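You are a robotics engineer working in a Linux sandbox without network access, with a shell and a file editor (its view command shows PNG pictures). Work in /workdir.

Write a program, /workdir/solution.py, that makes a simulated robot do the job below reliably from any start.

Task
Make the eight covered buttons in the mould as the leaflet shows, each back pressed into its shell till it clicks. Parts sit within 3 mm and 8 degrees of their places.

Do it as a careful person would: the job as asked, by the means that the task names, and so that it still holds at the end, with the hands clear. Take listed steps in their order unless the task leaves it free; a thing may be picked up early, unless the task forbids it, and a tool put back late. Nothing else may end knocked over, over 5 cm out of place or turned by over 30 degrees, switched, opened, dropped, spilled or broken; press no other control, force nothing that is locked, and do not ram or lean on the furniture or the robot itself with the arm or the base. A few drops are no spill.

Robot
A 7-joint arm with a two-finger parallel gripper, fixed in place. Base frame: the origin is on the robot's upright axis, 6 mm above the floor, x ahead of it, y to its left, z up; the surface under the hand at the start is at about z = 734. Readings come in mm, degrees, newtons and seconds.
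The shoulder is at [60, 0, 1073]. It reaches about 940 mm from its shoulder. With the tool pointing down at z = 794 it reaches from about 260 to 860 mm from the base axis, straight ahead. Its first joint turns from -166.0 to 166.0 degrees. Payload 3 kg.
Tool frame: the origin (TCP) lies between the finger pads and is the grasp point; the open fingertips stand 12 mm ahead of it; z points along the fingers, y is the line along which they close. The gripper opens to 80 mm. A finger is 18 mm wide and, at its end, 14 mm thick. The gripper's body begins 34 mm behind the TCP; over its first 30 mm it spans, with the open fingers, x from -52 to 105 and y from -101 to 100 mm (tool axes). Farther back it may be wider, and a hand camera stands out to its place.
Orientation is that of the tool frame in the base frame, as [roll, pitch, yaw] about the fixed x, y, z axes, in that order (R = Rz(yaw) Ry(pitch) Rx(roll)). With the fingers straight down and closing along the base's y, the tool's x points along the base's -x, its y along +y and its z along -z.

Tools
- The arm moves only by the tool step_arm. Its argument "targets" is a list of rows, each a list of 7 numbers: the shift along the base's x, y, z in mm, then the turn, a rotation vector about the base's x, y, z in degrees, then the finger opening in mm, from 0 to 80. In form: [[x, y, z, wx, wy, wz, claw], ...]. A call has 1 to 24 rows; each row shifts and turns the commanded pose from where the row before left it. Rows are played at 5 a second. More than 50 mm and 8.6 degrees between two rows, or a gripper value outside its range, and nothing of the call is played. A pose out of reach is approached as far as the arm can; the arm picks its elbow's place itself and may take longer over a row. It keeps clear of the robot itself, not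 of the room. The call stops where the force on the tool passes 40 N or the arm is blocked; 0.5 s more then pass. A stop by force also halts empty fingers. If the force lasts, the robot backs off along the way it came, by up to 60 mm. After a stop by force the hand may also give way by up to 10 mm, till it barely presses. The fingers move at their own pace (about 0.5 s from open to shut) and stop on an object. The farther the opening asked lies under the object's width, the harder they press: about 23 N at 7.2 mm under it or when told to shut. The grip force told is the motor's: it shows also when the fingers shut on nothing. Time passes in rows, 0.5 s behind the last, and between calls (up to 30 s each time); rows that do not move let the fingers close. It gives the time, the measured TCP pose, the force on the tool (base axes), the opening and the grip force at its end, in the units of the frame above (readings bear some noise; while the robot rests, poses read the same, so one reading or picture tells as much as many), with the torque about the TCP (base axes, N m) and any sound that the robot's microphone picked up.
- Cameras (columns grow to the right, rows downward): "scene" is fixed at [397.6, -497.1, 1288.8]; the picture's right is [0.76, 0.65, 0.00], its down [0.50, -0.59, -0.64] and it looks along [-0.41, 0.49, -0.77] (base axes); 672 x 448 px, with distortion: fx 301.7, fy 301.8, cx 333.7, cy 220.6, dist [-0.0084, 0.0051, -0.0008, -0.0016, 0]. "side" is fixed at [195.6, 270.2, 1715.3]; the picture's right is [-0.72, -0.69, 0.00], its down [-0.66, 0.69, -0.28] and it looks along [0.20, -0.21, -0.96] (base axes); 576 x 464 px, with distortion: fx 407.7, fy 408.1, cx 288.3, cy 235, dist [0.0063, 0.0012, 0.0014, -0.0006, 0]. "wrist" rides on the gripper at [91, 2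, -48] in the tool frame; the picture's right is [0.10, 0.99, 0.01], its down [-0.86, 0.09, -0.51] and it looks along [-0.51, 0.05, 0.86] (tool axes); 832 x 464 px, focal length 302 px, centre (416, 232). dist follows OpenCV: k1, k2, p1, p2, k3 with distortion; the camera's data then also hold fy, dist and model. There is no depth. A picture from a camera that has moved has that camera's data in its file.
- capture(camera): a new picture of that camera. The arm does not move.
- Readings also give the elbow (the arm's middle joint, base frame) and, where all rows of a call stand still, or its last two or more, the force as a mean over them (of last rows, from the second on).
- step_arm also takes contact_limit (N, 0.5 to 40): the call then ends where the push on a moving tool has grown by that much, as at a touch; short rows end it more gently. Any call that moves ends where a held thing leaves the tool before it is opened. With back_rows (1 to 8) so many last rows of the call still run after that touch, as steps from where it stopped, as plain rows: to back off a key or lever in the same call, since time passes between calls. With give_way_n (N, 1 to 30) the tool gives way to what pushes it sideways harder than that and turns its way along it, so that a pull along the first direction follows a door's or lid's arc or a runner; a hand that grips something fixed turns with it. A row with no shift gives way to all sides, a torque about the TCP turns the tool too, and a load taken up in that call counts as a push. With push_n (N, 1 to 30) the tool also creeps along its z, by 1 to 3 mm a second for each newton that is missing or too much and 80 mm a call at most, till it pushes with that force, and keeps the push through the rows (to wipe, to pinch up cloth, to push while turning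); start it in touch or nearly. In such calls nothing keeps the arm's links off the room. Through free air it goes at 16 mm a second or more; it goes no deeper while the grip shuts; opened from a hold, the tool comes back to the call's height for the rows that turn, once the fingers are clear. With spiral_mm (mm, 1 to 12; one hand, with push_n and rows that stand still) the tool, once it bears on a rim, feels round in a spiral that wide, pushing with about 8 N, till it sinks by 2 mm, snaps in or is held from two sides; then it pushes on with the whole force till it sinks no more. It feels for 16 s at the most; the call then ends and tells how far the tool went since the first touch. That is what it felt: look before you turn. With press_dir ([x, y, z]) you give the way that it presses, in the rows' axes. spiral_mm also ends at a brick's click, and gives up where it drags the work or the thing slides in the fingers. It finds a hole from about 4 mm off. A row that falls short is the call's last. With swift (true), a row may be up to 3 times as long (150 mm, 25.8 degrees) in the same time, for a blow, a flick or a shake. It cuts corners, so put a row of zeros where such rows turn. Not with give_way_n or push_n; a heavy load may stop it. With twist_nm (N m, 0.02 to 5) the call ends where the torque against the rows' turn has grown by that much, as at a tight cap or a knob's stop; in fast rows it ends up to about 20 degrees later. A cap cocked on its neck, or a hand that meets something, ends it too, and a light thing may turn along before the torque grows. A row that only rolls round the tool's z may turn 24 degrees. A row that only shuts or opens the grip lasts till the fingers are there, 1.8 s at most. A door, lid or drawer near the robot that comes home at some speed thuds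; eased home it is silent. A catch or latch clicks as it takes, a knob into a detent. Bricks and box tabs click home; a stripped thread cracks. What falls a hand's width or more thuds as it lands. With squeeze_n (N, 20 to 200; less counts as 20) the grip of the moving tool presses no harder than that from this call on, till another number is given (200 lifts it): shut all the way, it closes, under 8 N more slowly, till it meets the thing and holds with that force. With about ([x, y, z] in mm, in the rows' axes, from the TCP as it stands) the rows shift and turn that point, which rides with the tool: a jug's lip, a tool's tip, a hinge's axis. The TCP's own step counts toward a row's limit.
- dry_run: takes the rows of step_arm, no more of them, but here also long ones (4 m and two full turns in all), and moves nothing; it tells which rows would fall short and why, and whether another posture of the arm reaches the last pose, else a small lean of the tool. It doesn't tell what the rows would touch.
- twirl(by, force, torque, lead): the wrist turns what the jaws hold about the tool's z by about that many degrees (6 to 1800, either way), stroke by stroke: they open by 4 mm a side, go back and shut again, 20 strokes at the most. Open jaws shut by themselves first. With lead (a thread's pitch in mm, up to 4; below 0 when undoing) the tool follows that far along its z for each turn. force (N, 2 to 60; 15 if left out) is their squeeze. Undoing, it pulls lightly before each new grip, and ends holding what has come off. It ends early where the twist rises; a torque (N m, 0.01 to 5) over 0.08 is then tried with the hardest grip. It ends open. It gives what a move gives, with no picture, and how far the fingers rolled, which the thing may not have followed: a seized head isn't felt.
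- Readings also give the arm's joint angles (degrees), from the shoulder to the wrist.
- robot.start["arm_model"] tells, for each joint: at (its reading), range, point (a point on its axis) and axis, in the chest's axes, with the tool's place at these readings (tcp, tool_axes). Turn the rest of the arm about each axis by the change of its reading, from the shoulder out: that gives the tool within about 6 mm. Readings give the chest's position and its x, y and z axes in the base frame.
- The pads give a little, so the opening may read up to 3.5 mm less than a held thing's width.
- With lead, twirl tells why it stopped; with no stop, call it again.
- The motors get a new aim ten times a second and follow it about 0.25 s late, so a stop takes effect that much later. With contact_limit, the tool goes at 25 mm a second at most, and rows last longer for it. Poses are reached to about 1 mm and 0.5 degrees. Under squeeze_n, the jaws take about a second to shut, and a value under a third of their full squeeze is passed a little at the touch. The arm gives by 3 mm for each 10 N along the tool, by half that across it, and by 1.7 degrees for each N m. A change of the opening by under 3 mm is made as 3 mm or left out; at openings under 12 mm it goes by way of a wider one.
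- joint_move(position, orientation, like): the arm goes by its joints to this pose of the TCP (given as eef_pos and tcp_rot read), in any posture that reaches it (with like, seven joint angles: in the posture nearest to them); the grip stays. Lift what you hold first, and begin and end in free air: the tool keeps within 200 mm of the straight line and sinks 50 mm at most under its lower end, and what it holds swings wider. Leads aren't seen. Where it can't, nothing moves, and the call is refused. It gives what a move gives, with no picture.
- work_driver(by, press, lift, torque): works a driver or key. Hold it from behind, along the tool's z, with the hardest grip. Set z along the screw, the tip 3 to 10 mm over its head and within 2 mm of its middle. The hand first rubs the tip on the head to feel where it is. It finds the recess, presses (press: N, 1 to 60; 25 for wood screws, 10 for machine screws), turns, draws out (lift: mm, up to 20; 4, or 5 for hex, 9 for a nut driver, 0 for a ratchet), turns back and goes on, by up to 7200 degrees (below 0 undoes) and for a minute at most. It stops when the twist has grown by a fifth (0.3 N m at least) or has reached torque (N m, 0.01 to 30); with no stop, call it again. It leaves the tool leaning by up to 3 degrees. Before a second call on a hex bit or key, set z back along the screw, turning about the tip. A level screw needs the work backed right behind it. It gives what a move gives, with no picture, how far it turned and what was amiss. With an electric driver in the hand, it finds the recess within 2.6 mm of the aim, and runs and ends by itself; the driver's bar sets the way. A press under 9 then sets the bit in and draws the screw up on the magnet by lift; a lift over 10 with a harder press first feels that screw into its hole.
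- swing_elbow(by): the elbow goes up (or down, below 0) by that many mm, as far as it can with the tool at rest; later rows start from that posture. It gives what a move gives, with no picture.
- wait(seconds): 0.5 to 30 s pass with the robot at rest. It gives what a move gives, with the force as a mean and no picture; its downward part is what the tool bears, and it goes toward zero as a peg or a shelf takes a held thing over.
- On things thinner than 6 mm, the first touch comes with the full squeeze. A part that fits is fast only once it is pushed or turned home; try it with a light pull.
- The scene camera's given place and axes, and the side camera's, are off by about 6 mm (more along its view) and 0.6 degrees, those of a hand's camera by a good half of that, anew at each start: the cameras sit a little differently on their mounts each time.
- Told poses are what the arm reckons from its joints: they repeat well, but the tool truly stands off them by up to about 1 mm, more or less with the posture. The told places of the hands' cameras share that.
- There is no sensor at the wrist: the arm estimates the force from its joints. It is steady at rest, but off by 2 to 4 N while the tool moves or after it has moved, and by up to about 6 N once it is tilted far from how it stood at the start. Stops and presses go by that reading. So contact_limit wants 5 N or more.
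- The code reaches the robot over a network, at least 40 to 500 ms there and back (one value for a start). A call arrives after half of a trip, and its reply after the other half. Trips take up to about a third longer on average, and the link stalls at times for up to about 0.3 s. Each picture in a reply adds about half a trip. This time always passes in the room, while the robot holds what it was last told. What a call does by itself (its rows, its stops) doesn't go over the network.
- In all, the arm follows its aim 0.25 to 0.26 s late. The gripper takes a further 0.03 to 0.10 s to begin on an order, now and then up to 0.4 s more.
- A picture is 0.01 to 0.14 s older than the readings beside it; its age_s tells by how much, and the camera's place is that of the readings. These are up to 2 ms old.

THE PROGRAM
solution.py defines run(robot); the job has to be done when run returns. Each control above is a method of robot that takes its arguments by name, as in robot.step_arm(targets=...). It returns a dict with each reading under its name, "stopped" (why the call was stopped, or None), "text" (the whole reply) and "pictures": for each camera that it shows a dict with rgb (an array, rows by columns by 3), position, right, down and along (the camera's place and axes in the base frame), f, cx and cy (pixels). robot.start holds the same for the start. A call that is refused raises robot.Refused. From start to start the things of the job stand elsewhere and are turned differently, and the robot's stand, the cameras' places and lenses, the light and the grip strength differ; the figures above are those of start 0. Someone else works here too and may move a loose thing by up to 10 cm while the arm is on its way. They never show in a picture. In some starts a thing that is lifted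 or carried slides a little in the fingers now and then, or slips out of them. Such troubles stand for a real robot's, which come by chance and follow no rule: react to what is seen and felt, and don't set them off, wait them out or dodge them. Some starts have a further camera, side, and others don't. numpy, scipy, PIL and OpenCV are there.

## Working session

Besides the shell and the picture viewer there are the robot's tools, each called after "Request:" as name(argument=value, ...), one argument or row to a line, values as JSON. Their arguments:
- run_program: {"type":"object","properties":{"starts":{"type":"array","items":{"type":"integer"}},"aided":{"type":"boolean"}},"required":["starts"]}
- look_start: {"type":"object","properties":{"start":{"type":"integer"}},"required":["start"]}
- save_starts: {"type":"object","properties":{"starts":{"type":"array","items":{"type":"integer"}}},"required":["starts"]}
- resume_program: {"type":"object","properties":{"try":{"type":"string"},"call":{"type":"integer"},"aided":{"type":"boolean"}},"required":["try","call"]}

Start 0 reads:
time: 0.0
eef_pos: [346.0, -212.5, 1081.6]
tcp_rot: [-180.0, 0.1, 179.9]
wrist_force: [0.0, 0.0, 0.0]
ft_torque: [0.0, 0.0, 0.0]
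opening: 80.0
finger_force: 0.1
joint angles: [-31.1, -35.2, -5.0, 150.5, -3.2, 64.6, -33.8]
elbow: [-42.2, 52.9, 1379.1]
chest position: [-0.1, -0.1, 1072.9]
chest axes: [[1.0, 0.0, 0.0], [0.0, 1.0, 0.0], [0.0, 0.0, 1.0]]
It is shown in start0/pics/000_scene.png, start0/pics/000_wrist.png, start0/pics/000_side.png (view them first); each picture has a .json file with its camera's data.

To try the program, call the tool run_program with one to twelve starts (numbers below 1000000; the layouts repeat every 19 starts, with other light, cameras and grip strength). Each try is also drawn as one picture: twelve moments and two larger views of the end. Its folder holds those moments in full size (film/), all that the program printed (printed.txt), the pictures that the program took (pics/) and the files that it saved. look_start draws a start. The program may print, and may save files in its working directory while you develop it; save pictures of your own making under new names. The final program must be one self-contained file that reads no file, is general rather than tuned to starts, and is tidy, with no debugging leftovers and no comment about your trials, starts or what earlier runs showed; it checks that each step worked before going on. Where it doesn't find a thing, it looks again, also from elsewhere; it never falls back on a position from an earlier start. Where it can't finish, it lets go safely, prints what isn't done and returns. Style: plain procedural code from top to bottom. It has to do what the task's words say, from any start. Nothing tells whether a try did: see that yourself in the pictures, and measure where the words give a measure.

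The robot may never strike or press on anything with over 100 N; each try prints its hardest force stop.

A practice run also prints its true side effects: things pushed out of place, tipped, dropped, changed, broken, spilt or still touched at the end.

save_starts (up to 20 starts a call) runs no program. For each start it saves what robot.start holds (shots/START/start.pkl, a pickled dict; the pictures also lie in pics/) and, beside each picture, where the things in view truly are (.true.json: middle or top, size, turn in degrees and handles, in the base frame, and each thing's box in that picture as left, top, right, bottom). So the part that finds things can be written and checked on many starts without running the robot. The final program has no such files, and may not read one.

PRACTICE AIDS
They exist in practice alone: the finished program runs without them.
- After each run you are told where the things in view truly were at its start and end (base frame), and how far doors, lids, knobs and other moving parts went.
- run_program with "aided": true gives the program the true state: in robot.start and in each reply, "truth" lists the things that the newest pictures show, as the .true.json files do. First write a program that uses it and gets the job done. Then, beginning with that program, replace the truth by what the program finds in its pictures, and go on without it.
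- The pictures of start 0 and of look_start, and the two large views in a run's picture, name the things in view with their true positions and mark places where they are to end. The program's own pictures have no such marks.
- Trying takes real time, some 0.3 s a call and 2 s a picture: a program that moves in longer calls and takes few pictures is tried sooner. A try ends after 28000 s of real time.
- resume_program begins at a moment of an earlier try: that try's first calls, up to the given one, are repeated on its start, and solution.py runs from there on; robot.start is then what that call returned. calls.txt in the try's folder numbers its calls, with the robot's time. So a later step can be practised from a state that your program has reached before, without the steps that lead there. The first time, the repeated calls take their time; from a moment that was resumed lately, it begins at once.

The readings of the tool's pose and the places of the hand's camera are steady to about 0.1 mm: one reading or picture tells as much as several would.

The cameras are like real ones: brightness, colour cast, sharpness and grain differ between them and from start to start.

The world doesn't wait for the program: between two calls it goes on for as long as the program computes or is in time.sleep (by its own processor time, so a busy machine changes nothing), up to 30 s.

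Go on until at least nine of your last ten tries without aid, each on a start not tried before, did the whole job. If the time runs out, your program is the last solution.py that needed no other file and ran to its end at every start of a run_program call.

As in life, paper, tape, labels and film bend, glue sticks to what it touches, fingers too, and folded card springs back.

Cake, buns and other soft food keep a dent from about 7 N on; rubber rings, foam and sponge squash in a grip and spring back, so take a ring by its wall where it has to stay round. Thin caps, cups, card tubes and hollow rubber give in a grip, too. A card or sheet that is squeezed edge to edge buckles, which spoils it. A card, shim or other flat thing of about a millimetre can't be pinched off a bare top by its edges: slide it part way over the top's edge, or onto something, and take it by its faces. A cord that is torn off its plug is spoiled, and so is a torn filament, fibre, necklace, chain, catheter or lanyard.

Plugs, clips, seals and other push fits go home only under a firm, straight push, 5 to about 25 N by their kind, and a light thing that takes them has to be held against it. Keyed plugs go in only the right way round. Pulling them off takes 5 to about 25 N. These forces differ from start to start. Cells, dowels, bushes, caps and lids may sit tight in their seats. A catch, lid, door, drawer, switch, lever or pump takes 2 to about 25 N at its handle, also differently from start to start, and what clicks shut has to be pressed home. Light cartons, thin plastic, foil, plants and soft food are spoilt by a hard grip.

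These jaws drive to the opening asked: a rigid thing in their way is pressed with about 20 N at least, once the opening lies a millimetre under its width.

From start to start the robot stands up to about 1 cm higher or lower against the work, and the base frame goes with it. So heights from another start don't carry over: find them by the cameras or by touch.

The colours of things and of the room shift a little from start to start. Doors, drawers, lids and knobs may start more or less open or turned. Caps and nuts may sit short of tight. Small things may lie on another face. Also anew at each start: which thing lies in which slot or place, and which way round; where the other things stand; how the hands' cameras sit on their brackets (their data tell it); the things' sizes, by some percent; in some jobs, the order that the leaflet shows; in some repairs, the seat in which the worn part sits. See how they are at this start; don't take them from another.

```bash
cd /workdir; ls -laR . | head -50; cat start0/pics/*.json
```

```text
.:
total 16
drwxr-xr-x  4 agent agent 4096 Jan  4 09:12 .
drwxr-xr-x 22 root  root  4096 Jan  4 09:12 ..
drwxr-xr-x  2 agent agent 4096 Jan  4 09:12 pics
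drwxr-xr-x  3 agent agent 4096 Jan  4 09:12 start0

./pics:
total 8
drwxr-xr-x 2 agent agent 4096 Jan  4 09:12 .
drwxr-xr-x 4 agent agent 4096 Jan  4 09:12 ..

./start0:
total 12
drwxr-xr-x 3 agent agent 4096 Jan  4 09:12 .
drwxr-xr-x 4 agent agent 4096 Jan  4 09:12 ..
drwxr-xr-x 2 agent agent 4096 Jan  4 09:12 pics

./start0/pics:
total 1516
drwxr-xr-x 2 agent agent   4096 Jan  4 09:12 .
drwxr-xr-x 3 agent agent   4096 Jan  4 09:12 ..
-rw-r--r-- 1 agent agent    276 Jan  1  1970 000_scene.json
-rw-r--r-- 1 agent agent 433530 Jan  1  1970 000_scene.png
-rw-r--r-- 1 agent agent    274 Jan  1  1970 000_side.json
-rw-r--r-- 1 agent agent 463141 Jan  1  1970 000_side.png
-rw-r--r-- 1 agent agent    198 Jan  1  1970 000_wrist.json
-rw-r--r-- 1 agent agent 627985 Jan  1  1970 000_wrist.png
{"position": [397.6, -497.1, 1288.8], "right": [0.7634, 0.6459, 0.0], "down": [0.4971, -0.5875, -0.6385], "along": [-0.4124, 0.4875, -0.7696], "f": 301.7, "cx": 333.7, "cy": 220.6, "fy": 301.8, "dist": [-0.0084, 0.0051, -0.0008, -0.0016, 0], "model": "radial", "age_s": 0.109}{"position": [195.6, 270.2, 1715.3], "right": [-0.7221, -0.6917, 0.0], "down": [-0.6631, 0.6922, -0.2848], "along": [0.197, -0.2057, -0.9586], "f": 407.7, "cx": 288.3, "cy": 235.0, "fy": 408.1, "dist": [0.0063, 0.0012, 0.0014, -0.0006, 0], "model": "radial", "age_s": 0.124}{"position": [254.1, -209.6, 1129.2], "right": [-0.1005, 0.9949, -0.0078], "down": [0.8561, 0.0905, 0.5089], "along": [0.5071, 0.0445, -0.8608], "f": 301.7, "cx": 416.0, "cy": 232.0, "age_s": 0.125}
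```

View /workdir/start0/pics/000_scene.png

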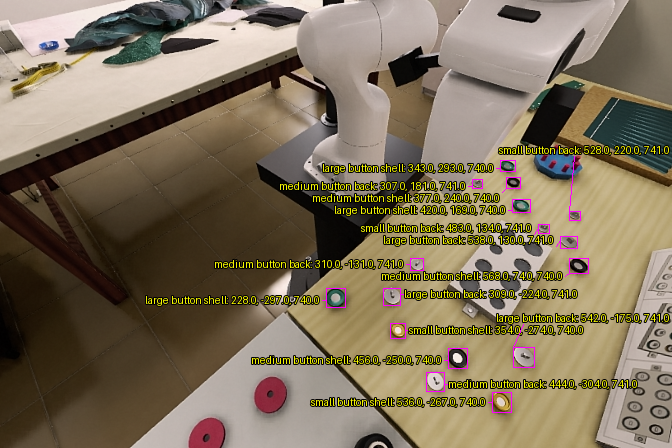

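View /workdir/start0/pics/000_wrist.png

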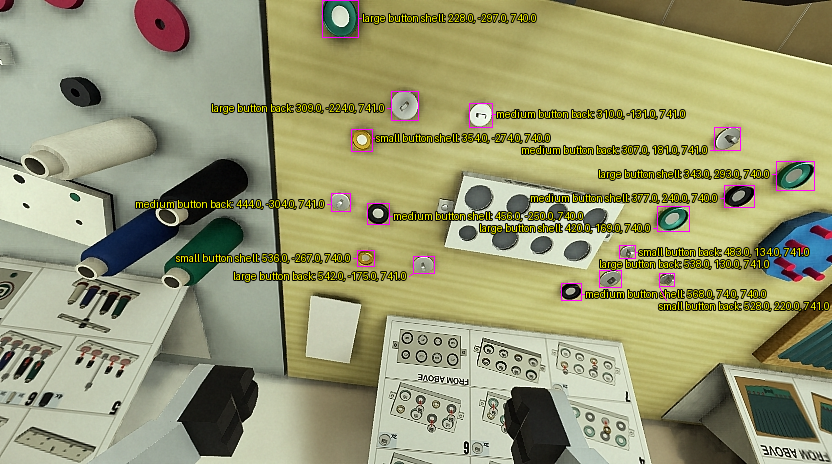

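View /workdir/start0/pics/000_side.png

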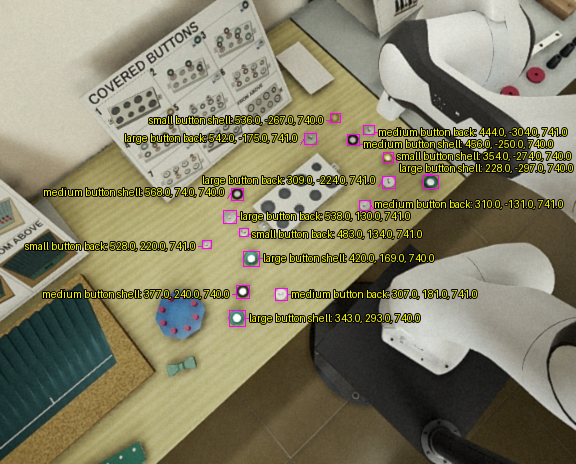

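Request:
save_starts(
  starts=[0,1,2,3,4,5,6,7,8,9,10,11,12,13,14,15,16,17,18],
)

```text
shots/0: start.pkl, pics/000_scene.true.json, pics/000_wrist.true.json, pics/000_side.true.json
shots/1: start.pkl, pics/000_scene.true.json, pics/000_wrist.true.json, pics/000_side.true.json
shots/2: start.pkl, pics/000_scene.true.json, pics/000_wrist.true.json, pics/000_side.true.json
shots/3: start.pkl, pics/000_scene.true.json, pics/000_wrist.true.json, pics/000_side.true.json
shots/4: start.pkl, pics/000_scene.true.json, pics/000_wrist.true.json, pics/000_side.true.json
shots/5: start.pkl, pics/000_scene.true.json, pics/000_wrist.true.json, pics/000_side.true.json
shots/6: start.pkl, pics/000_scene.true.json, pics/000_wrist.true.json, pics/000_side.true.json
shots/7: start.pkl, pics/000_scene.true.json, pics/000_wrist.true.json, pics/000_side.true.json
shots/8: start.pkl, pics/000_scene.true.json, pics/000_wrist.true.json, pics/000_side.true.json
shots/9: start.pkl, pics/000_scene.true.json, pics/000_wrist.true.json, pics/000_side.true.json
shots/10: start.pkl, pics/000_scene.true.json, pics/000_wrist.true.json, pics/000_side.true.json
shots/11: start.pkl, pics/000_scene.true.json, pics/000_wrist.true.json, pics/000_side.true.json
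shots/12: start.pkl, pics/000_scene.true.json, pics/000_wrist.true.json, pics/000_side.true.json
shots/13: start.pkl, pics/000_scene.true.json, pics/000_wrist.true.json, pics/000_side.true.json
shots/14: start.pkl, pics/000_scene.true.json, pics/000_wrist.true.json, pics/000_side.true.json
shots/15: start.pkl, pics/000_scene.true.json, pics/000_wrist.true.json, pics/000_side.true.json
shots/16: start.pkl, pics/000_scene.true.json, pics/000_wrist.true.json, pics/000_side.true.json
shots/17: start.pkl, pics/000_scene.true.json, pics/000_wrist.true.json, pics/000_side.true.json
shots/18: start.pkl, pics/000_scene.true.json, pics/000_wrist.true.json, pics/000_side.true.json
```

```bash
cd /workdir; ls -R shots | head -30; cat shots/0/pics/*wrist*.true.json; nproc; free -g; python -c "import cv2,scipy,numpy;print(cv2.__version__,scipy.__version__,numpy.__version__)"; pip list 2>/dev/null
```

```text
shots:
0
1
10
11
12
13
14
15
16
17
18
2
3
4
5
6
7
8
9

shots/0:
pics
start.pkl

shots/0/pics:
000_scene.json
000_scene.png
000_scene.true.json
000_side.json
{"time_s": 0.0, "things": [{"name": "large button shell", "centre": [343.0, 293.0, 740.0], "size": [36.0, 36.0, 11.0], "yaw": -103.0, "tilt": 0, "foot_top_z": [734.0, 745.0], "box": [776, 161, 814, 190]}, {"name": "medium button shell", "centre": [456.0, -250.0, 740.0], "size": [31.0, 31.0, 11.0], "yaw": -79.0, "tilt": 0, "foot_top_z": [734.0, 745.0], "box": [367, 203, 389, 224]}, {"name": "large button shell", "centre": [228.0, -297.0, 740.0], "size": [36.0, 36.0, 11.0], "yaw": -133.0, "tilt": 0, "foot_top_z": [734.0, 745.0], "box": [322, 0, 358, 37]}, {"name": "small button shell", "centre": [354.0, -274.0, 740.0], "size": [25.0, 25.0, 11.0], "yaw": 131.0, "tilt": 0, "foot_top_z": [734.0, 745.0], "box": [351, 129, 372, 151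]}, {"name": "medium button shell", "centre": [568.0, 74.0, 740.0], "size": [31.0, 31.0, 11.0], "yaw": 76.0, "tilt": 0, "foot_top_z": [734.0, 745.0], "box": [561, 283, 581, 300]}, {"name": "small button shell", "centre": [536.0, -267.0, 740.0], "size": [25.0, 25.0, 11.0], "yaw": 147.0, "tilt": 0, "foot_top_z": [734.0, 745.0], "box": [357, 250, 374, 266]}, {"name": "medium button shell", "centre": [377.0, 240.0, 740.0], "size": [31.0, 31.0, 11.0], "yaw": -74.0, "tilt": 0, "foot_top_z": [734.0, 745.0], "box": [724, 185, 754, 207]}, {"name": "large button shell", "centre": [420.0, 169.0, 740.0], "size": [36.0, 36.0, 11.0], "yaw": 65.0, "tilt": 0, "foot_top_z": [734.0, 745.0], "box": [657, 206, 689, 231]}, {"name": "large button back", "centre": [538.0, 130.0, 741.0], "size": [33.0, 33.0, 14.0], "yaw": -30.0, "tilt": 0, "foot_top_z": [734.0, 748.0], "box": [599, 270, 621, 287]}, {"name": "medium button back", "centre": [307.0, 181.0, 741.0], "size": [27.0, 27.0, 14.0], "yaw": 59.0, "tilt": 0, "foot_top_z": [734.0, 748.0], "box": [714, 127, 740, 150]}, {"name": "large button back", "centre": [309.0, -224.0, 741.0], "size": [33.0, 33.0, 14.0], "yaw": -41.0, "tilt": 0, "foot_top_z": [734.0, 748.0], "box": [391, 91, 418, 120]}, {"name": "small button back", "centre": [528.0, 220.0, 741.0], "size": [21.0, 21.0, 14.0], "yaw": 168.0, "tilt": 0, "foot_top_z": [734.0, 748.0], "box": [659, 273, 674, 286]}, {"name": "medium button back", "centre": [444.0, -304.0, 741.0], "size": [27.0, 27.0, 14.0], "yaw": -35.0, "tilt": 0, "foot_top_z": [734.0, 748.0], "box": [331, 193, 350, 211]}, {"name": "small button back", "centre": [483.0, 134.0, 741.0], "size": [21.0, 21.0, 14.0], "yaw": 12.0, "tilt": 0, "foot_top_z": [734.0, 748.0], "box": [619, 245, 635, 258]}, {"name": "medium button back", "centre":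 [310.0, -131.0, 741.0], "size": [27.0, 27.0, 14.0], "yaw": 88.0, "tilt": 0, "foot_top_z": [734.0, 748.0], "box": [469, 103, 492, 127]}, {"name": "large button back", "centre": [542.0, -175.0, 741.0], "size": [33.0, 33.0, 14.0], "yaw": -162.0, "tilt": 0, "foot_top_z": [734.0, 748.0], "box": [413, 256, 434, 273]}]}2
               total        used        free      shared  buff/cache   available
Mem:               3           0           3           0           0           3
Swap:              0           0           0
4.12.0 1.16.1 2.3.5
```

```bash
cd /workdir; python -c "
import pickle,json
s=pickle.load(open('shots/0/start.pkl','rb'))
for k,v in s.items():
    if k!='pictures': print(k,':',v)
for k,v in s['pictures'].items():
    print(k,{a:b for a,b in v.items() if a!='rgb'})
for i in range(19):
    s=pickle.load(open(f'shots/{i}/start.pkl','rb'))
    th={}
    for c in ['scene','wrist','side']:
        try:
            for t in json.load(open(f'shots/{i}/pics/000_{c}.true.json'))['things']:
                th[(t['name'],tuple(t['centre']))]=t
        except Exception as e: print(e)
    import numpy as np
    C=np.array([t['centre'] for t in th.values()])
    print(i,len(th),s['eef_pos'],s['tcp_rot'],C.min(0),C.max(0),sorted(set((t['name'][0]+t['name'].split()[-1][0],t['size'][0],t['size'][2],t['tilt']) for t in th.values())), s['pictures']['wrist']['rgb'].shape, s['pictures']['wrist']['f'])
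"
python -c "
import cv2,numpy as np
for n,ids in enumerate([range(0,6),range(6,12),range(12,18)]):
    ims=[cv2.imread(f'/workdir/shots/{i}/pics/000_wrist.png') for i in ids]
    cv2.imwrite(f'/workdir/pics/m{n}.png',np.vstack([np.hstack(ims[k:k+2]) for k in (0,2,4)]))
"
```

```text
stopped : None
text : time: 0.0
eef_pos: [346.0, -212.5, 1081.6]
tcp_rot: [-180.0, 0.1, 179.9]
wrist_force: [0.0, 0.0, 0.0]
ft_torque: [0.0, 0.0, 0.0]
opening: 80.0
finger_force: 0.1
joint angles: [-31.1, -35.2, -5.0, 150.5, -3.2, 64.6, -33.8]
elbow: [-42.2, 52.9, 1379.1]
chest position: [-0.1, -0.1, 1072.9]
chest axes: [[1.0, 0.0, 0.0], [0.0, 1.0, 0.0], [0.0, 0.0, 1.0]]
time : 0.0
eef_pos : [346.0, -212.5, 1081.6]
tcp_rot : [-180.0, 0.1, 179.9]
wrist_force : [0.0, 0.0, 0.0]
ft_torque : [0.0, 0.0, 0.0]
opening : 80.0
finger_force : 0.1
joint angles : [-31.1, -35.2, -5.0, 150.5, -3.2, 64.6, -33.8]
elbow : [-42.2, 52.9, 1379.1]
chest position : [-0.1, -0.1, 1072.9]
chest axes : [[1.0, 0.0, 0.0], [0.0, 1.0, 0.0], [0.0, 0.0, 1.0]]
arm_model : {'at': [-31.12, -35.24, -5.02, 150.52, -3.17, 64.56, -33.79], 'range': [[-164.0, 164.0], [-99.0, 99.0], [-164.0, 164.0], [6.0, 174.0], [-164.0, 164.0], [-33.0, 179.0], [-209.0, 119.0]], 'point': [[60.0, 0.0, 0.0], [60.0, 0.0, 0.0], [-96.1, 94.2, 258.1], [-42.4, 53.4, 305.5], [272.5, -163.4, 215.5], [272.5, -163.4, 215.5], [345.8, -212.5, 108.7]], 'axis': [[0.0, 0.0, 1.0], [0.5169, 0.8561, 0.0], [-0.4939, 0.2982, 0.8167], [0.5761, 0.8158, 0.0505], [0.7505, -0.5035, -0.4281], [0.5573, 0.8303, 0.0005], [0.0016, -0.0005, -1.0]], 'slides': [False, False, False, False, False, False, False], 'tcp': [346.0, -212.6, 8.7], 'tool_axes': [[-1.0, 0.0014, -0.0016], [0.0014, 1.0, -0.0005], [0.0016, -0.0005, -1.0]]}
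scene {'position': array([ 397.6, -497.1, 1288.8]), 'right': array([0.7634, 0.6459, 0.    ]), 'down': array([ 0.4971, -0.5875, -0.6385]), 'along': array([-0.4124,  0.4875, -0.7696]), 'f': 301.7, 'cx': 333.7, 'cy': 220.6, 'fy': 301.8, 'dist': array([-0.0084,  0.0051, -0.0008, -0.0016,  0.    ]), 'model': 'radial', 'age_s': 0.109}
wrist {'position': array([ 254.1, -209.6, 1129.2]), 'right': array([-0.1005,  0.9949, -0.0078]), 'down': array([0.8561, 0.0905, 0.5089]), 'along': array([ 0.5071,  0.0445, -0.8608]), 'f': 301.7, 'cx': 416.0, 'cy': 232.0, 'age_s': 0.125}
side {'position': array([ 195.6,  270.2, 1715.3]), 'right': array([-0.7221, -0.6917,  0.    ]), 'down': array([-0.6631,  0.6922, -0.2848]), 'along': array([ 0.197 , -0.2057, -0.9586]), 'f': 407.7, 'cx': 288.3, 'cy': 235.0, 'fy': 408.1, 'dist': array([ 0.0063,  0.0012,  0.0014, -0.0006,  0.    ]), 'model': 'radial', 'age_s': 0.124}
0 16 [346.0, -212.5, 1081.6] [-180.0, 0.1, 179.9] [ 228. -304.  740.] [568. 293. 741.] [('lb', 33.0, 14.0, 0), ('ls', 36.0, 11.0, 0), ('mb', 27.0, 14.0, 0), ('ms', 31.0, 11.0, 0), ('sb', 21.0, 14.0, 0), ('ss', 25.0, 11.0, 0)] (464, 832, 3) 301.7
1 16 [480.4, 67.4, 1063.5] [180.0, 0.0, 180.0] [ 82.  76. 745.] [605. 709. 747.] [('lb', 32.0, 14.0, 0), ('ls', 36.0, 11.0, 0), ('mb', 27.0, 14.0, 0), ('ms', 31.0, 11.0, 0), ('sb', 21.0, 14.0, 0), ('ss', 25.0, 11.0, 0)] (464, 832, 3) 325.9
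2 16 [353.7, -343.3, 1036.8] [-180.0, 0.1, 179.9] [ 125. -538.  751.] [695.  15. 753.] [('lb', 32.0, 14.0, 0), ('ls', 35.0, 10.0, 0), ('mb', 26.0, 14.0, 0), ('ms', 30.0, 10.0, 0), ('sb', 21.0, 14.0, 0), ('ss', 24.0, 10.0, 0)] (464, 832, 3) 303.3
3 16 [470.1, 221.2, 1056.4] [180.0, -0.1, 179.9] [142. 117. 740.] [661. 733. 742.] [('lb', 33.0, 14.0, 0), ('ls', 37.0, 11.0, 0), ('mb', 27.0, 14.0, 0), ('ms', 31.0, 11.0, 0), ('sb', 21.0, 14.0, 0), ('ss', 25.0, 11.0, 0)] (464, 832, 3) 269.1
4 16 [408.3, 383.0, 988.6] [180.0, 0.0, 180.0] [ 301. -252.  750.] [648. 334. 752.] [('lb', 33.0, 14.0, 0), ('ls', 37.0, 11.0, 0), ('mb', 27.0, 14.0, 0), ('ms', 31.0, 11.0, 0), ('sb', 21.0, 14.0, 0), ('ss', 25.0, 11.0, 0)] (464, 832, 3) 272.8
5 16 [394.1, 114.6, 1083.9] [180.0, 0.0, -180.0] [212. 107. 741.] [654. 706. 743.] [('lb', 33.0, 14.0, 0), ('ls', 37.0, 11.0, 0), ('mb', 27.0, 14.0, 0), ('ms', 31.0, 11.0, 0), ('sb', 21.0, 14.0, 0), ('ss', 25.0, 11.0, 0)] (464, 832, 3) 301.0
6 16 [371.6, 102.7, 1074.2] [180.0, 0.0, -180.0] [ 272. -217.  742.] [625. 351. 743.] [('lb', 33.0, 14.0, 0), ('ls', 37.0, 11.0, 0), ('mb', 27.0, 14.0, 0), ('ms', 31.0, 11.0, 0), ('sb', 21.0, 14.0, 0), ('ss', 25.0, 11.0, 0)] (464, 832, 3) 299.4
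7 16 [388.3, 134.5, 1067.0] [-180.0, 0.0, 180.0] [ 279. -243.  749.] [622. 381. 751.] [('lb', 34.0, 15.0, 0), ('ls', 38.0, 11.0, 0), ('mb', 28.0, 15.0, 0), ('ms', 32.0, 11.0, 0), ('sb', 22.0, 15.0, 0), ('ss', 26.0, 11.0, 0)] (464, 832, 3) 299.5
8 16 [447.2, 142.5, 988.6] [-180.0, 0.0, -180.0] [ 245. -204.  749.] [573. 363. 751.] [('lb', 32.0, 14.0, 0), ('ls', 36.0, 10.0, 0), ('mb', 26.0, 14.0, 0), ('ms', 30.0, 10.0, 0), ('sb', 21.0, 14.0, 0), ('ss', 24.0, 10.0, 0)] (464, 832, 3) 302.5
9 16 [511.3, 25.6, 1003.5] [180.0, 0.0, -180.0] [ 444. -234.  750.] [802. 324. 751.] [('lb', 34.0, 15.0, 0), ('ls', 38.0, 11.0, 0), ('mb', 28.0, 15.0, 0), ('ms', 32.0, 11.0, 0), ('sb', 22.0, 15.0, 0), ('ss', 26.0, 11.0, 0)] (464, 832, 3) 327.0
10 16 [387.5, 311.0, 1001.5] [-180.0, 0.0, 179.9] [109. 231. 753.] [622. 783. 755.] [('lb', 36.0, 15.0, 0), ('ls', 41.0, 12.0, 0), ('mb', 30.0, 15.0, 0), ('ms', 34.0, 12.0, 0), ('sb', 24.0, 15.0, 0), ('ss', 28.0, 12.0, 0)] (464, 832, 3) 287.7
11 16 [397.4, -19.1, 1037.3] [179.8, 0.0, 179.9] [401. -21. 754.] [760. 625. 755.] [('lb', 37.0, 16.0, 0), ('ls', 41.0, 12.0, 0), ('mb', 30.0, 16.0, 0), ('ms', 35.0, 12.0, 0), ('sb', 24.0, 16.0, 0), ('ss', 28.0, 12.0, 0)] (464, 832, 3) 310.5
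12 16 [370.4, -244.8, 1047.4] [180.0, 0.0, 180.0] [ 137. -545.  754.] [660.  75. 756.] [('lb', 37.0, 16.0, 0), ('ls', 41.0, 12.0, 0), ('mb', 30.0, 16.0, 0), ('ms', 35.0, 12.0, 0), ('sb', 24.0, 16.0, 0), ('ss', 28.0, 12.0, 0)] (464, 832, 3) 281.1
13 16 [420.7, -183.6, 1086.9] [-180.0, 0.0, -180.0] [ 235. -475.  754.] [686. 131. 755.] [('lb', 32.0, 13.0, 0), ('ls', 35.0, 10.0, 0), ('mb', 26.0, 13.0, 0), ('ms', 30.0, 10.0, 0), ('sb', 20.0, 13.0, 0), ('ss', 24.0, 10.0, 0)] (464, 832, 3) 286.1
14 16 [63.4, 501.5, 1065.5] [180.0, 0.0, -180.0] [161.  40. 753.] [675. 647. 754.] [('lb', 33.0, 14.0, 0), ('ls', 37.0, 11.0, 0), ('mb', 27.0, 14.0, 0), ('ms', 31.0, 11.0, 0), ('sb', 21.0, 14.0, 0), ('ss', 25.0, 11.0, 0)] (464, 832, 3) 333.2
15 16 [427.9, 342.8, 1072.6] [180.0, 0.0, -180.0] [ 315. -284.  751.] [624. 277. 753.] [('lb', 35.0, 15.0, 0), ('ls', 39.0, 11.0, 0), ('mb', 29.0, 15.0, 0), ('ms', 33.0, 11.0, 0), ('sb', 23.0, 15.0, 0), ('ss', 27.0, 11.0, 0)] (464, 832, 3) 327.6
16 16 [394.1, 283.1, 1038.5] [180.0, 0.0, 180.0] [157.  97. 749.] [756. 654. 751.] [('lb', 32.0, 14.0, 0), ('ls', 35.0, 10.0, 0), ('mb', 26.0, 14.0, 0), ('ms', 30.0, 10.0, 0), ('sb', 21.0, 14.0, 0), ('ss', 24.0, 10.0, 0)] (464, 832, 3) 294.6
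17 16 [556.3, -8.0, 991.8] [179.9, -0.1, 180.0] [ 271. -243.  736.] [592. 433. 738.] [('lb', 32.0, 14.0, 0), ('ls', 36.0, 10.0, 0), ('mb', 26.0, 14.0, 0), ('ms', 30.0, 10.0, 0), ('sb', 21.0, 14.0, 0), ('ss', 25.0, 10.0, 0)] (464, 832, 3) 326.0
18 16 [380.7, 300.9, 1054.4] [180.0, 0.0, -180.0] [ 351. -212.  740.] [697. 416. 742.] [('lb', 35.0, 15.0, 0), ('ls', 39.0, 11.0, 0), ('mb', 29.0, 15.0, 0), ('ms', 33.0, 11.0, 0), ('sb', 23.0, 15.0, 0), ('ss', 27.0, 11.0, 0)] (464, 832, 3) 291.5
```

View /workdir/pics/m0.png

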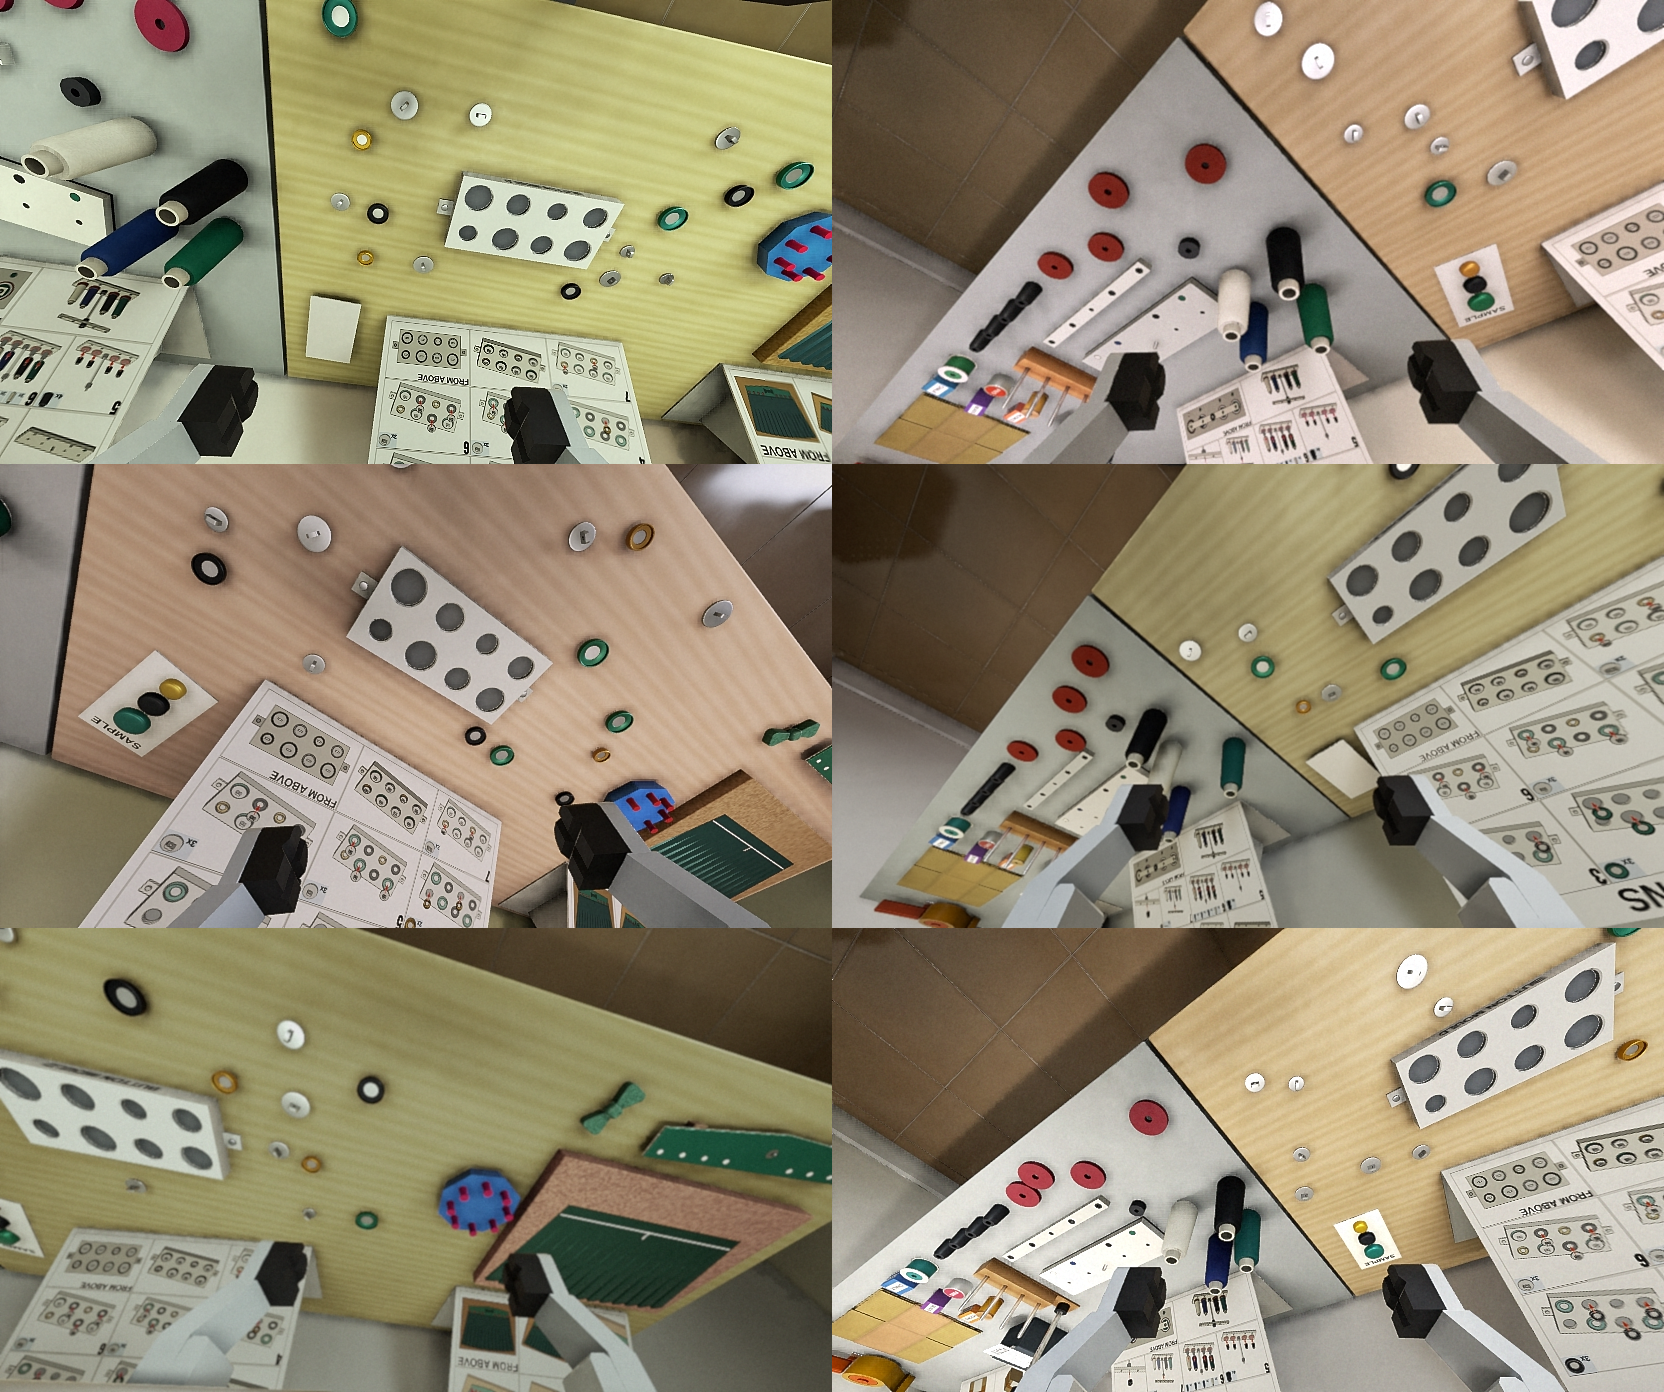

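View /workdir/pics/m1.png

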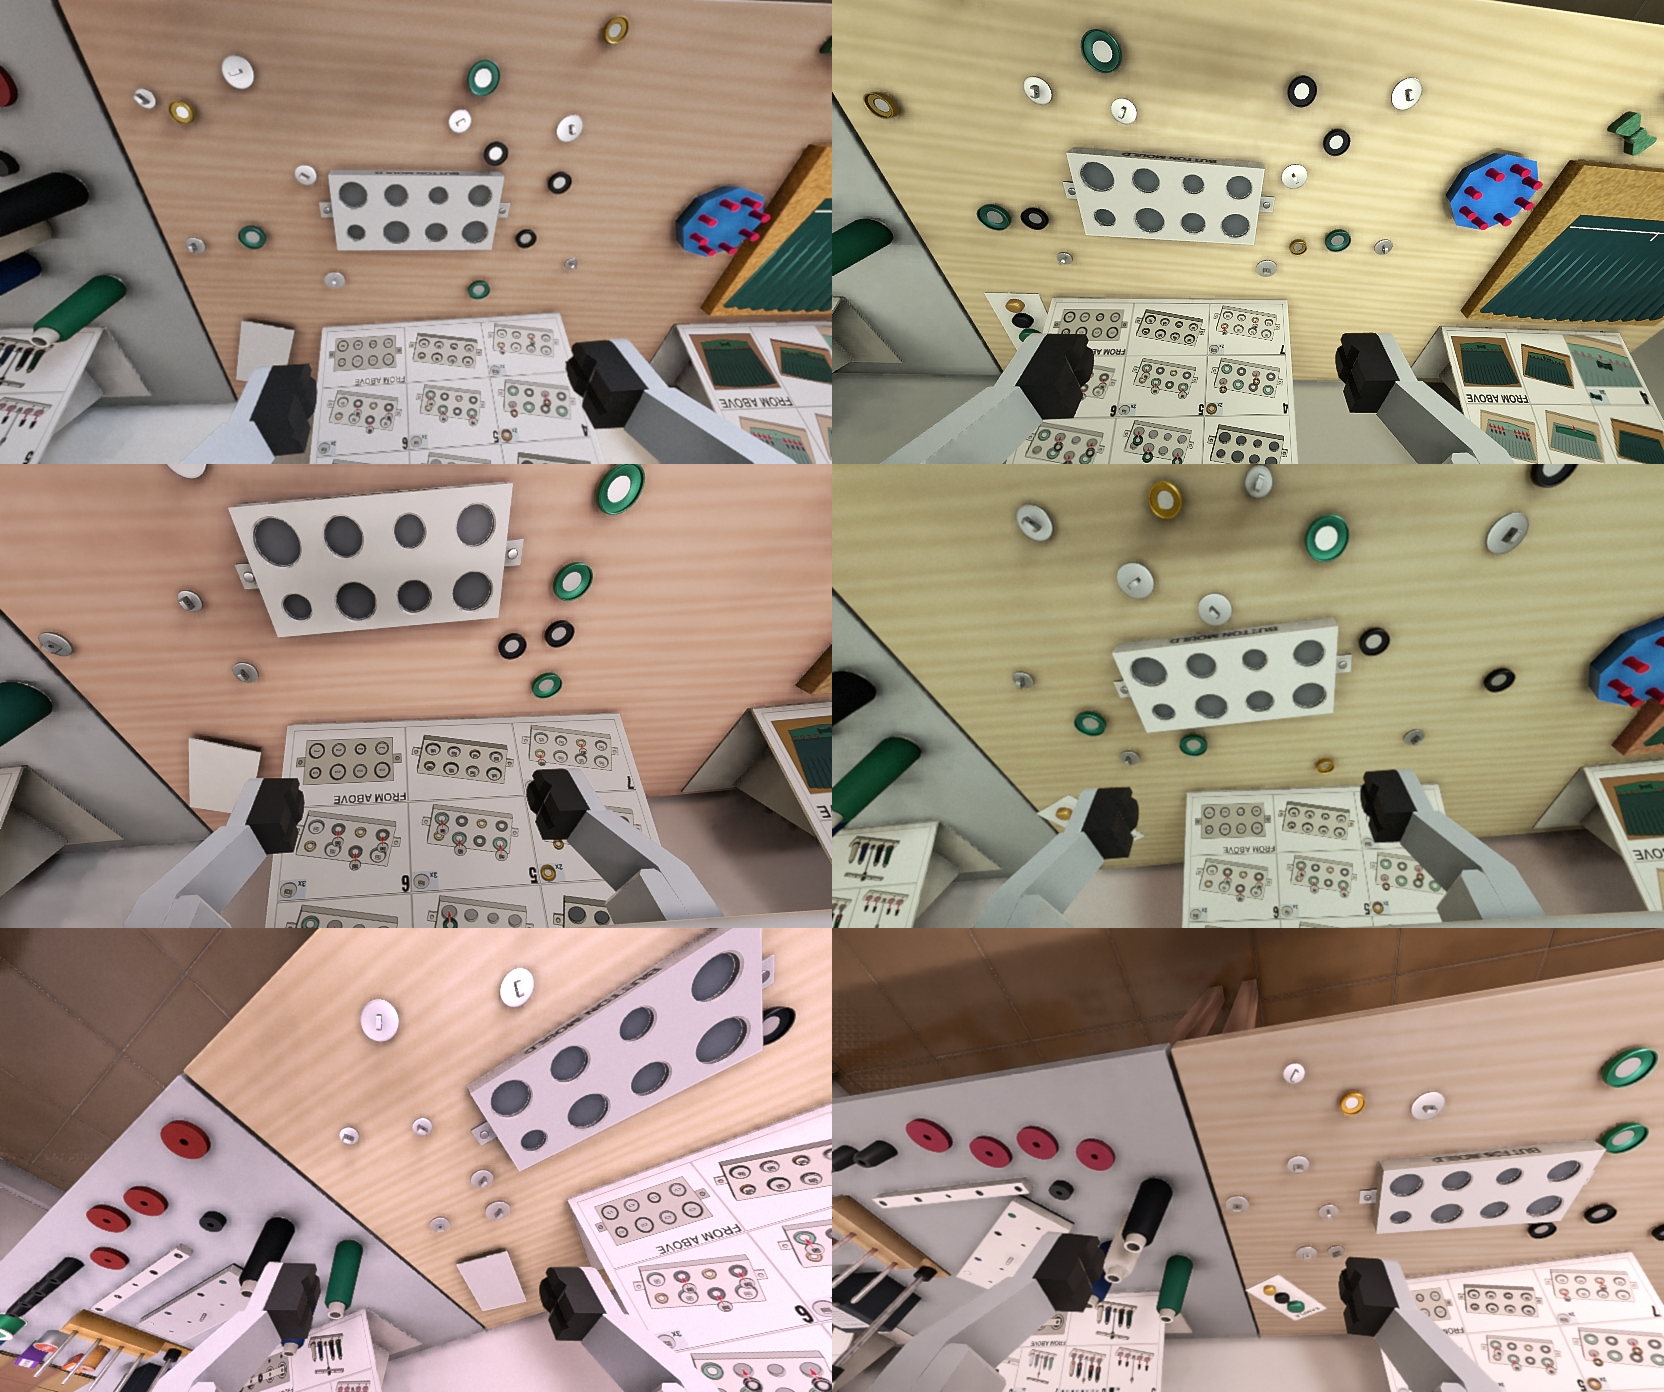

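View /workdir/pics/m2.png

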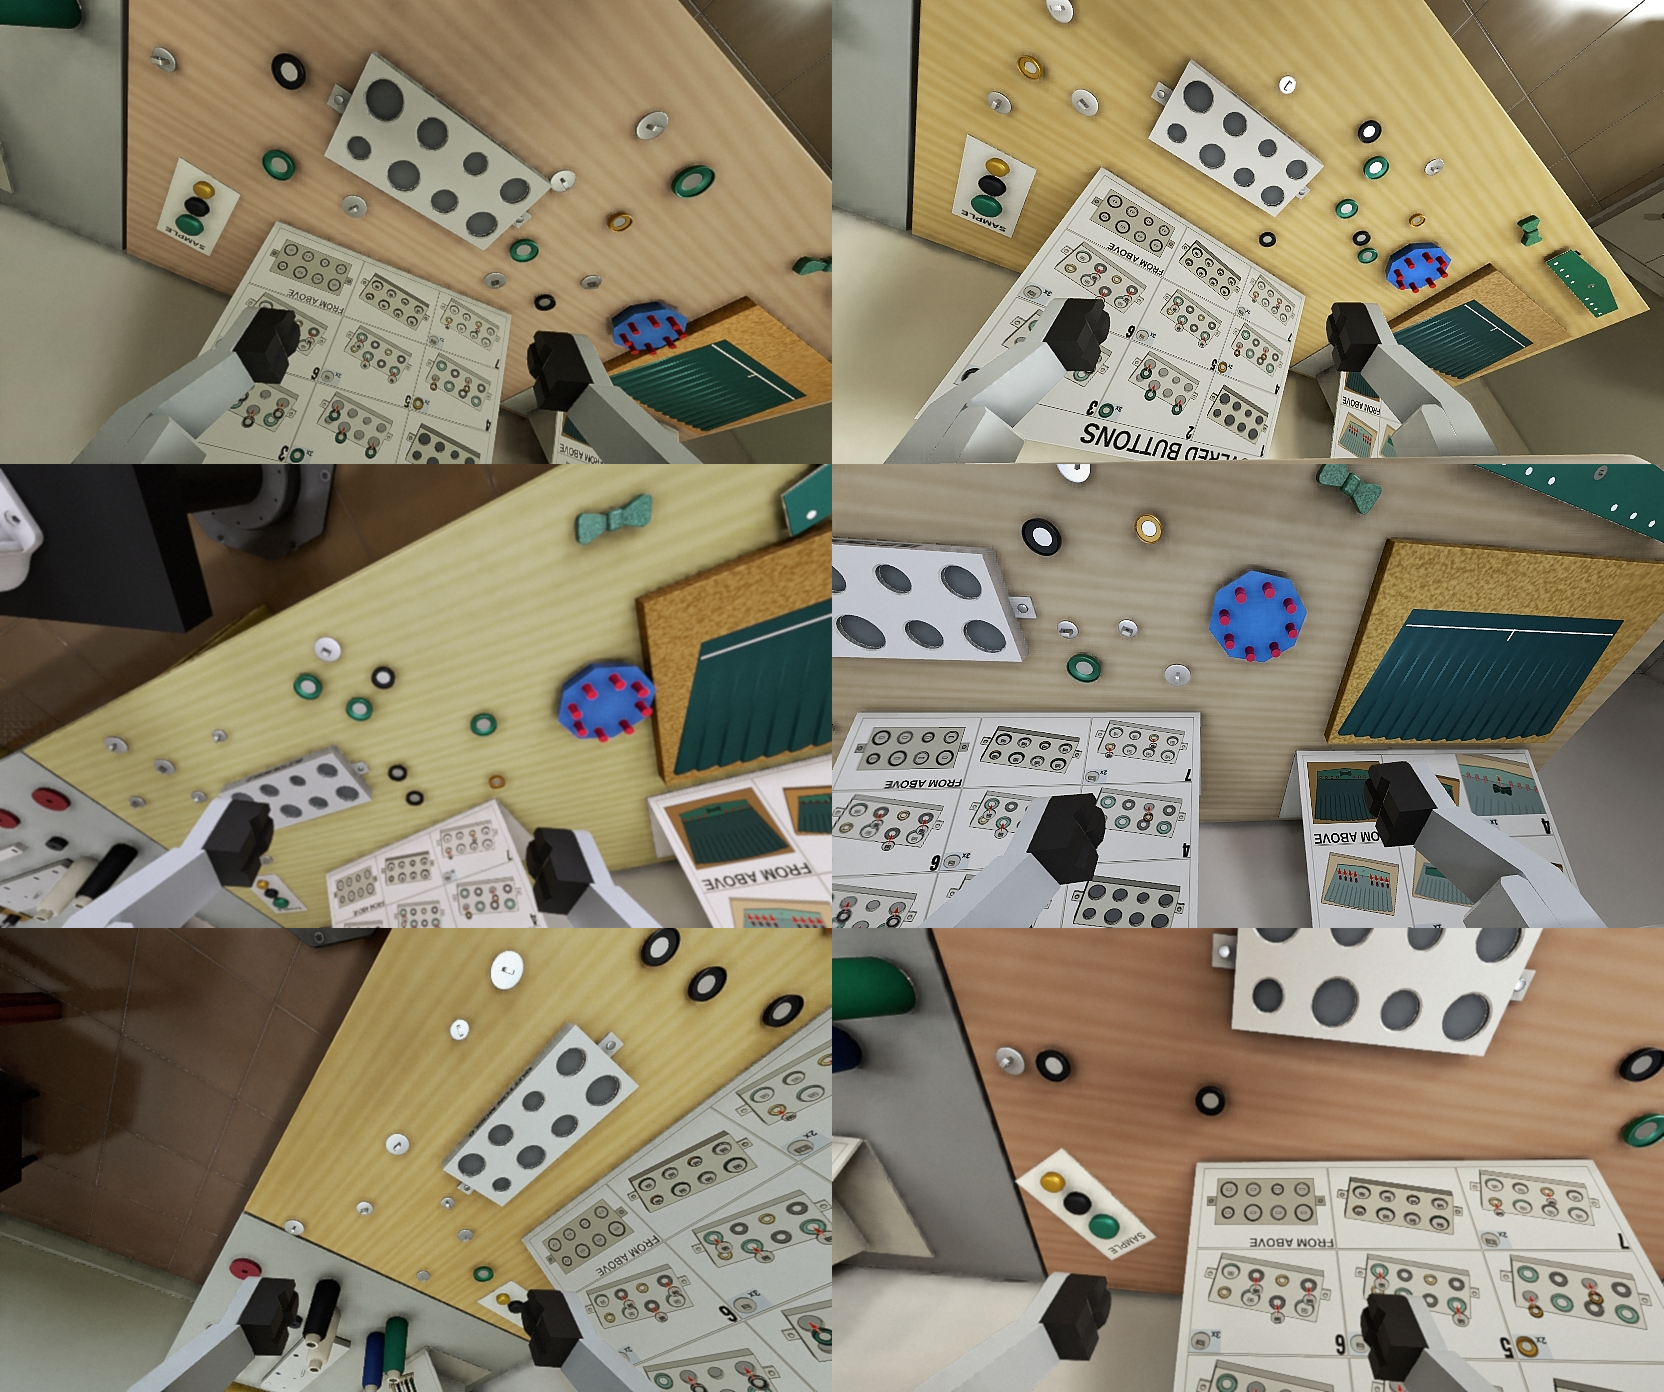

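```bash
cd /workdir; cat > base.py <<'EOF'
import pickle
import numpy as np, cv2
from scipy.spatial.transform import Rotation as Rot
S = {}
def rot_of(r): return Rot.from_euler('xyz', r['tcp_rot'], degrees=True).as_matrix()
def down(yaw, pitch=0.0):
    return Rot.from_euler('z', yaw, degrees=True).as_matrix() @ Rot.from_euler('y', pitch, degrees=True).as_matrix() @ np.diag([-1.0, 1, -1])
def brief(r):
    return ' '.join(f'{k}={r.get(k)}' for k in ('time','eef_pos','tcp_rot','wrist_force','ft_torque','opening','finger_force','stopped'))
def move(robot, p, R, claw, step=45, tail=0, **kw):
    r = S['r']
    d = np.array(p, float) - r['eef_pos']
    w = Rot.from_matrix(R @ rot_of(r).T).as_rotvec(degrees=True)
    n = int(max(1, np.ceil(np.linalg.norm(d) / step), np.ceil(np.linalg.norm(w) / 8)))
    rows = [[*map(float, d / n), *map(float, w / n), claw]] * n + [[0,0,0,0,0,0,claw]] * tail
    while rows:
        S['r'] = r = robot.step_arm(targets=rows[:24], **kw)
        rows = rows[24:]
        if r['stopped']: break
    print('move', np.round(p,1), '->', brief(r), list(r.get('pictures', {})))
    return r
def snap(robot, name, cam='wrist'):
    r = robot.capture(camera=cam)
    pickle.dump(r, open(name + '.pkl', 'wb'))
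    return r
EOF
cat base.py > solution.py; cat >> solution.py <<'EOF'
def run(robot):
    S['r'] = robot.start
    r = move(robot, [560, -30, 1010], down(0, -15), 80)
    print(r['text']); print(r.keys())
    r = snap(robot, 'a'); print(r['text']); print(r.keys())
    for i,y in enumerate((-130, -30, 80)):
        move(robot, [680, y, 900], down(0, 0), 80); snap(robot, f'b{i}')
    for i,y in enumerate((80, -30, -130)):
        move(robot, [730, y, 980], down(0, -10), 80); snap(robot, f'c{i}')
    move(robot, [480, -40, 950], down(0, 0), 80); snap(robot, 'd')
    move(robot, [480, -40, 830], down(0, 0), 80); snap(robot, 'e')
    move(robot, [340, -224, 830], down(0, 0), 80)
    move(robot, [340, -224, 770], down(0, 0), 80); snap(robot, 'f')
    move(robot, [309, -224, 770], down(0, 0), 80); snap(robot, 'g')
    move(robot, [309, -224, 765], down(49, 0), 80); snap(robot, 'h')
    move(robot, [309, -224, 765], down(-41, 0), 80); snap(robot, 'i')
    move(robot, [309, -224, 850], down(0, 0), 80)
    move(robot, [440, 169, 850], down(0, 0), 80)
    move(robot, [440, 169, 765], down(0, 0), 80); snap(robot, 'j')
    move(robot, [420, 169, 765], down(0, 0), 0, tail=4); snap(robot, 'k')
    move(robot, [400, -330, 1100], down(60, 0), 30, tail=4); snap(robot, 'l', 'scene');snap(robot, 'l2')
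    move(robot, [400, -330, 1100], down(-30, 0), 30, tail=4); snap(robot, 'm', 'scene')
EOF
```

```text
(no output)
```

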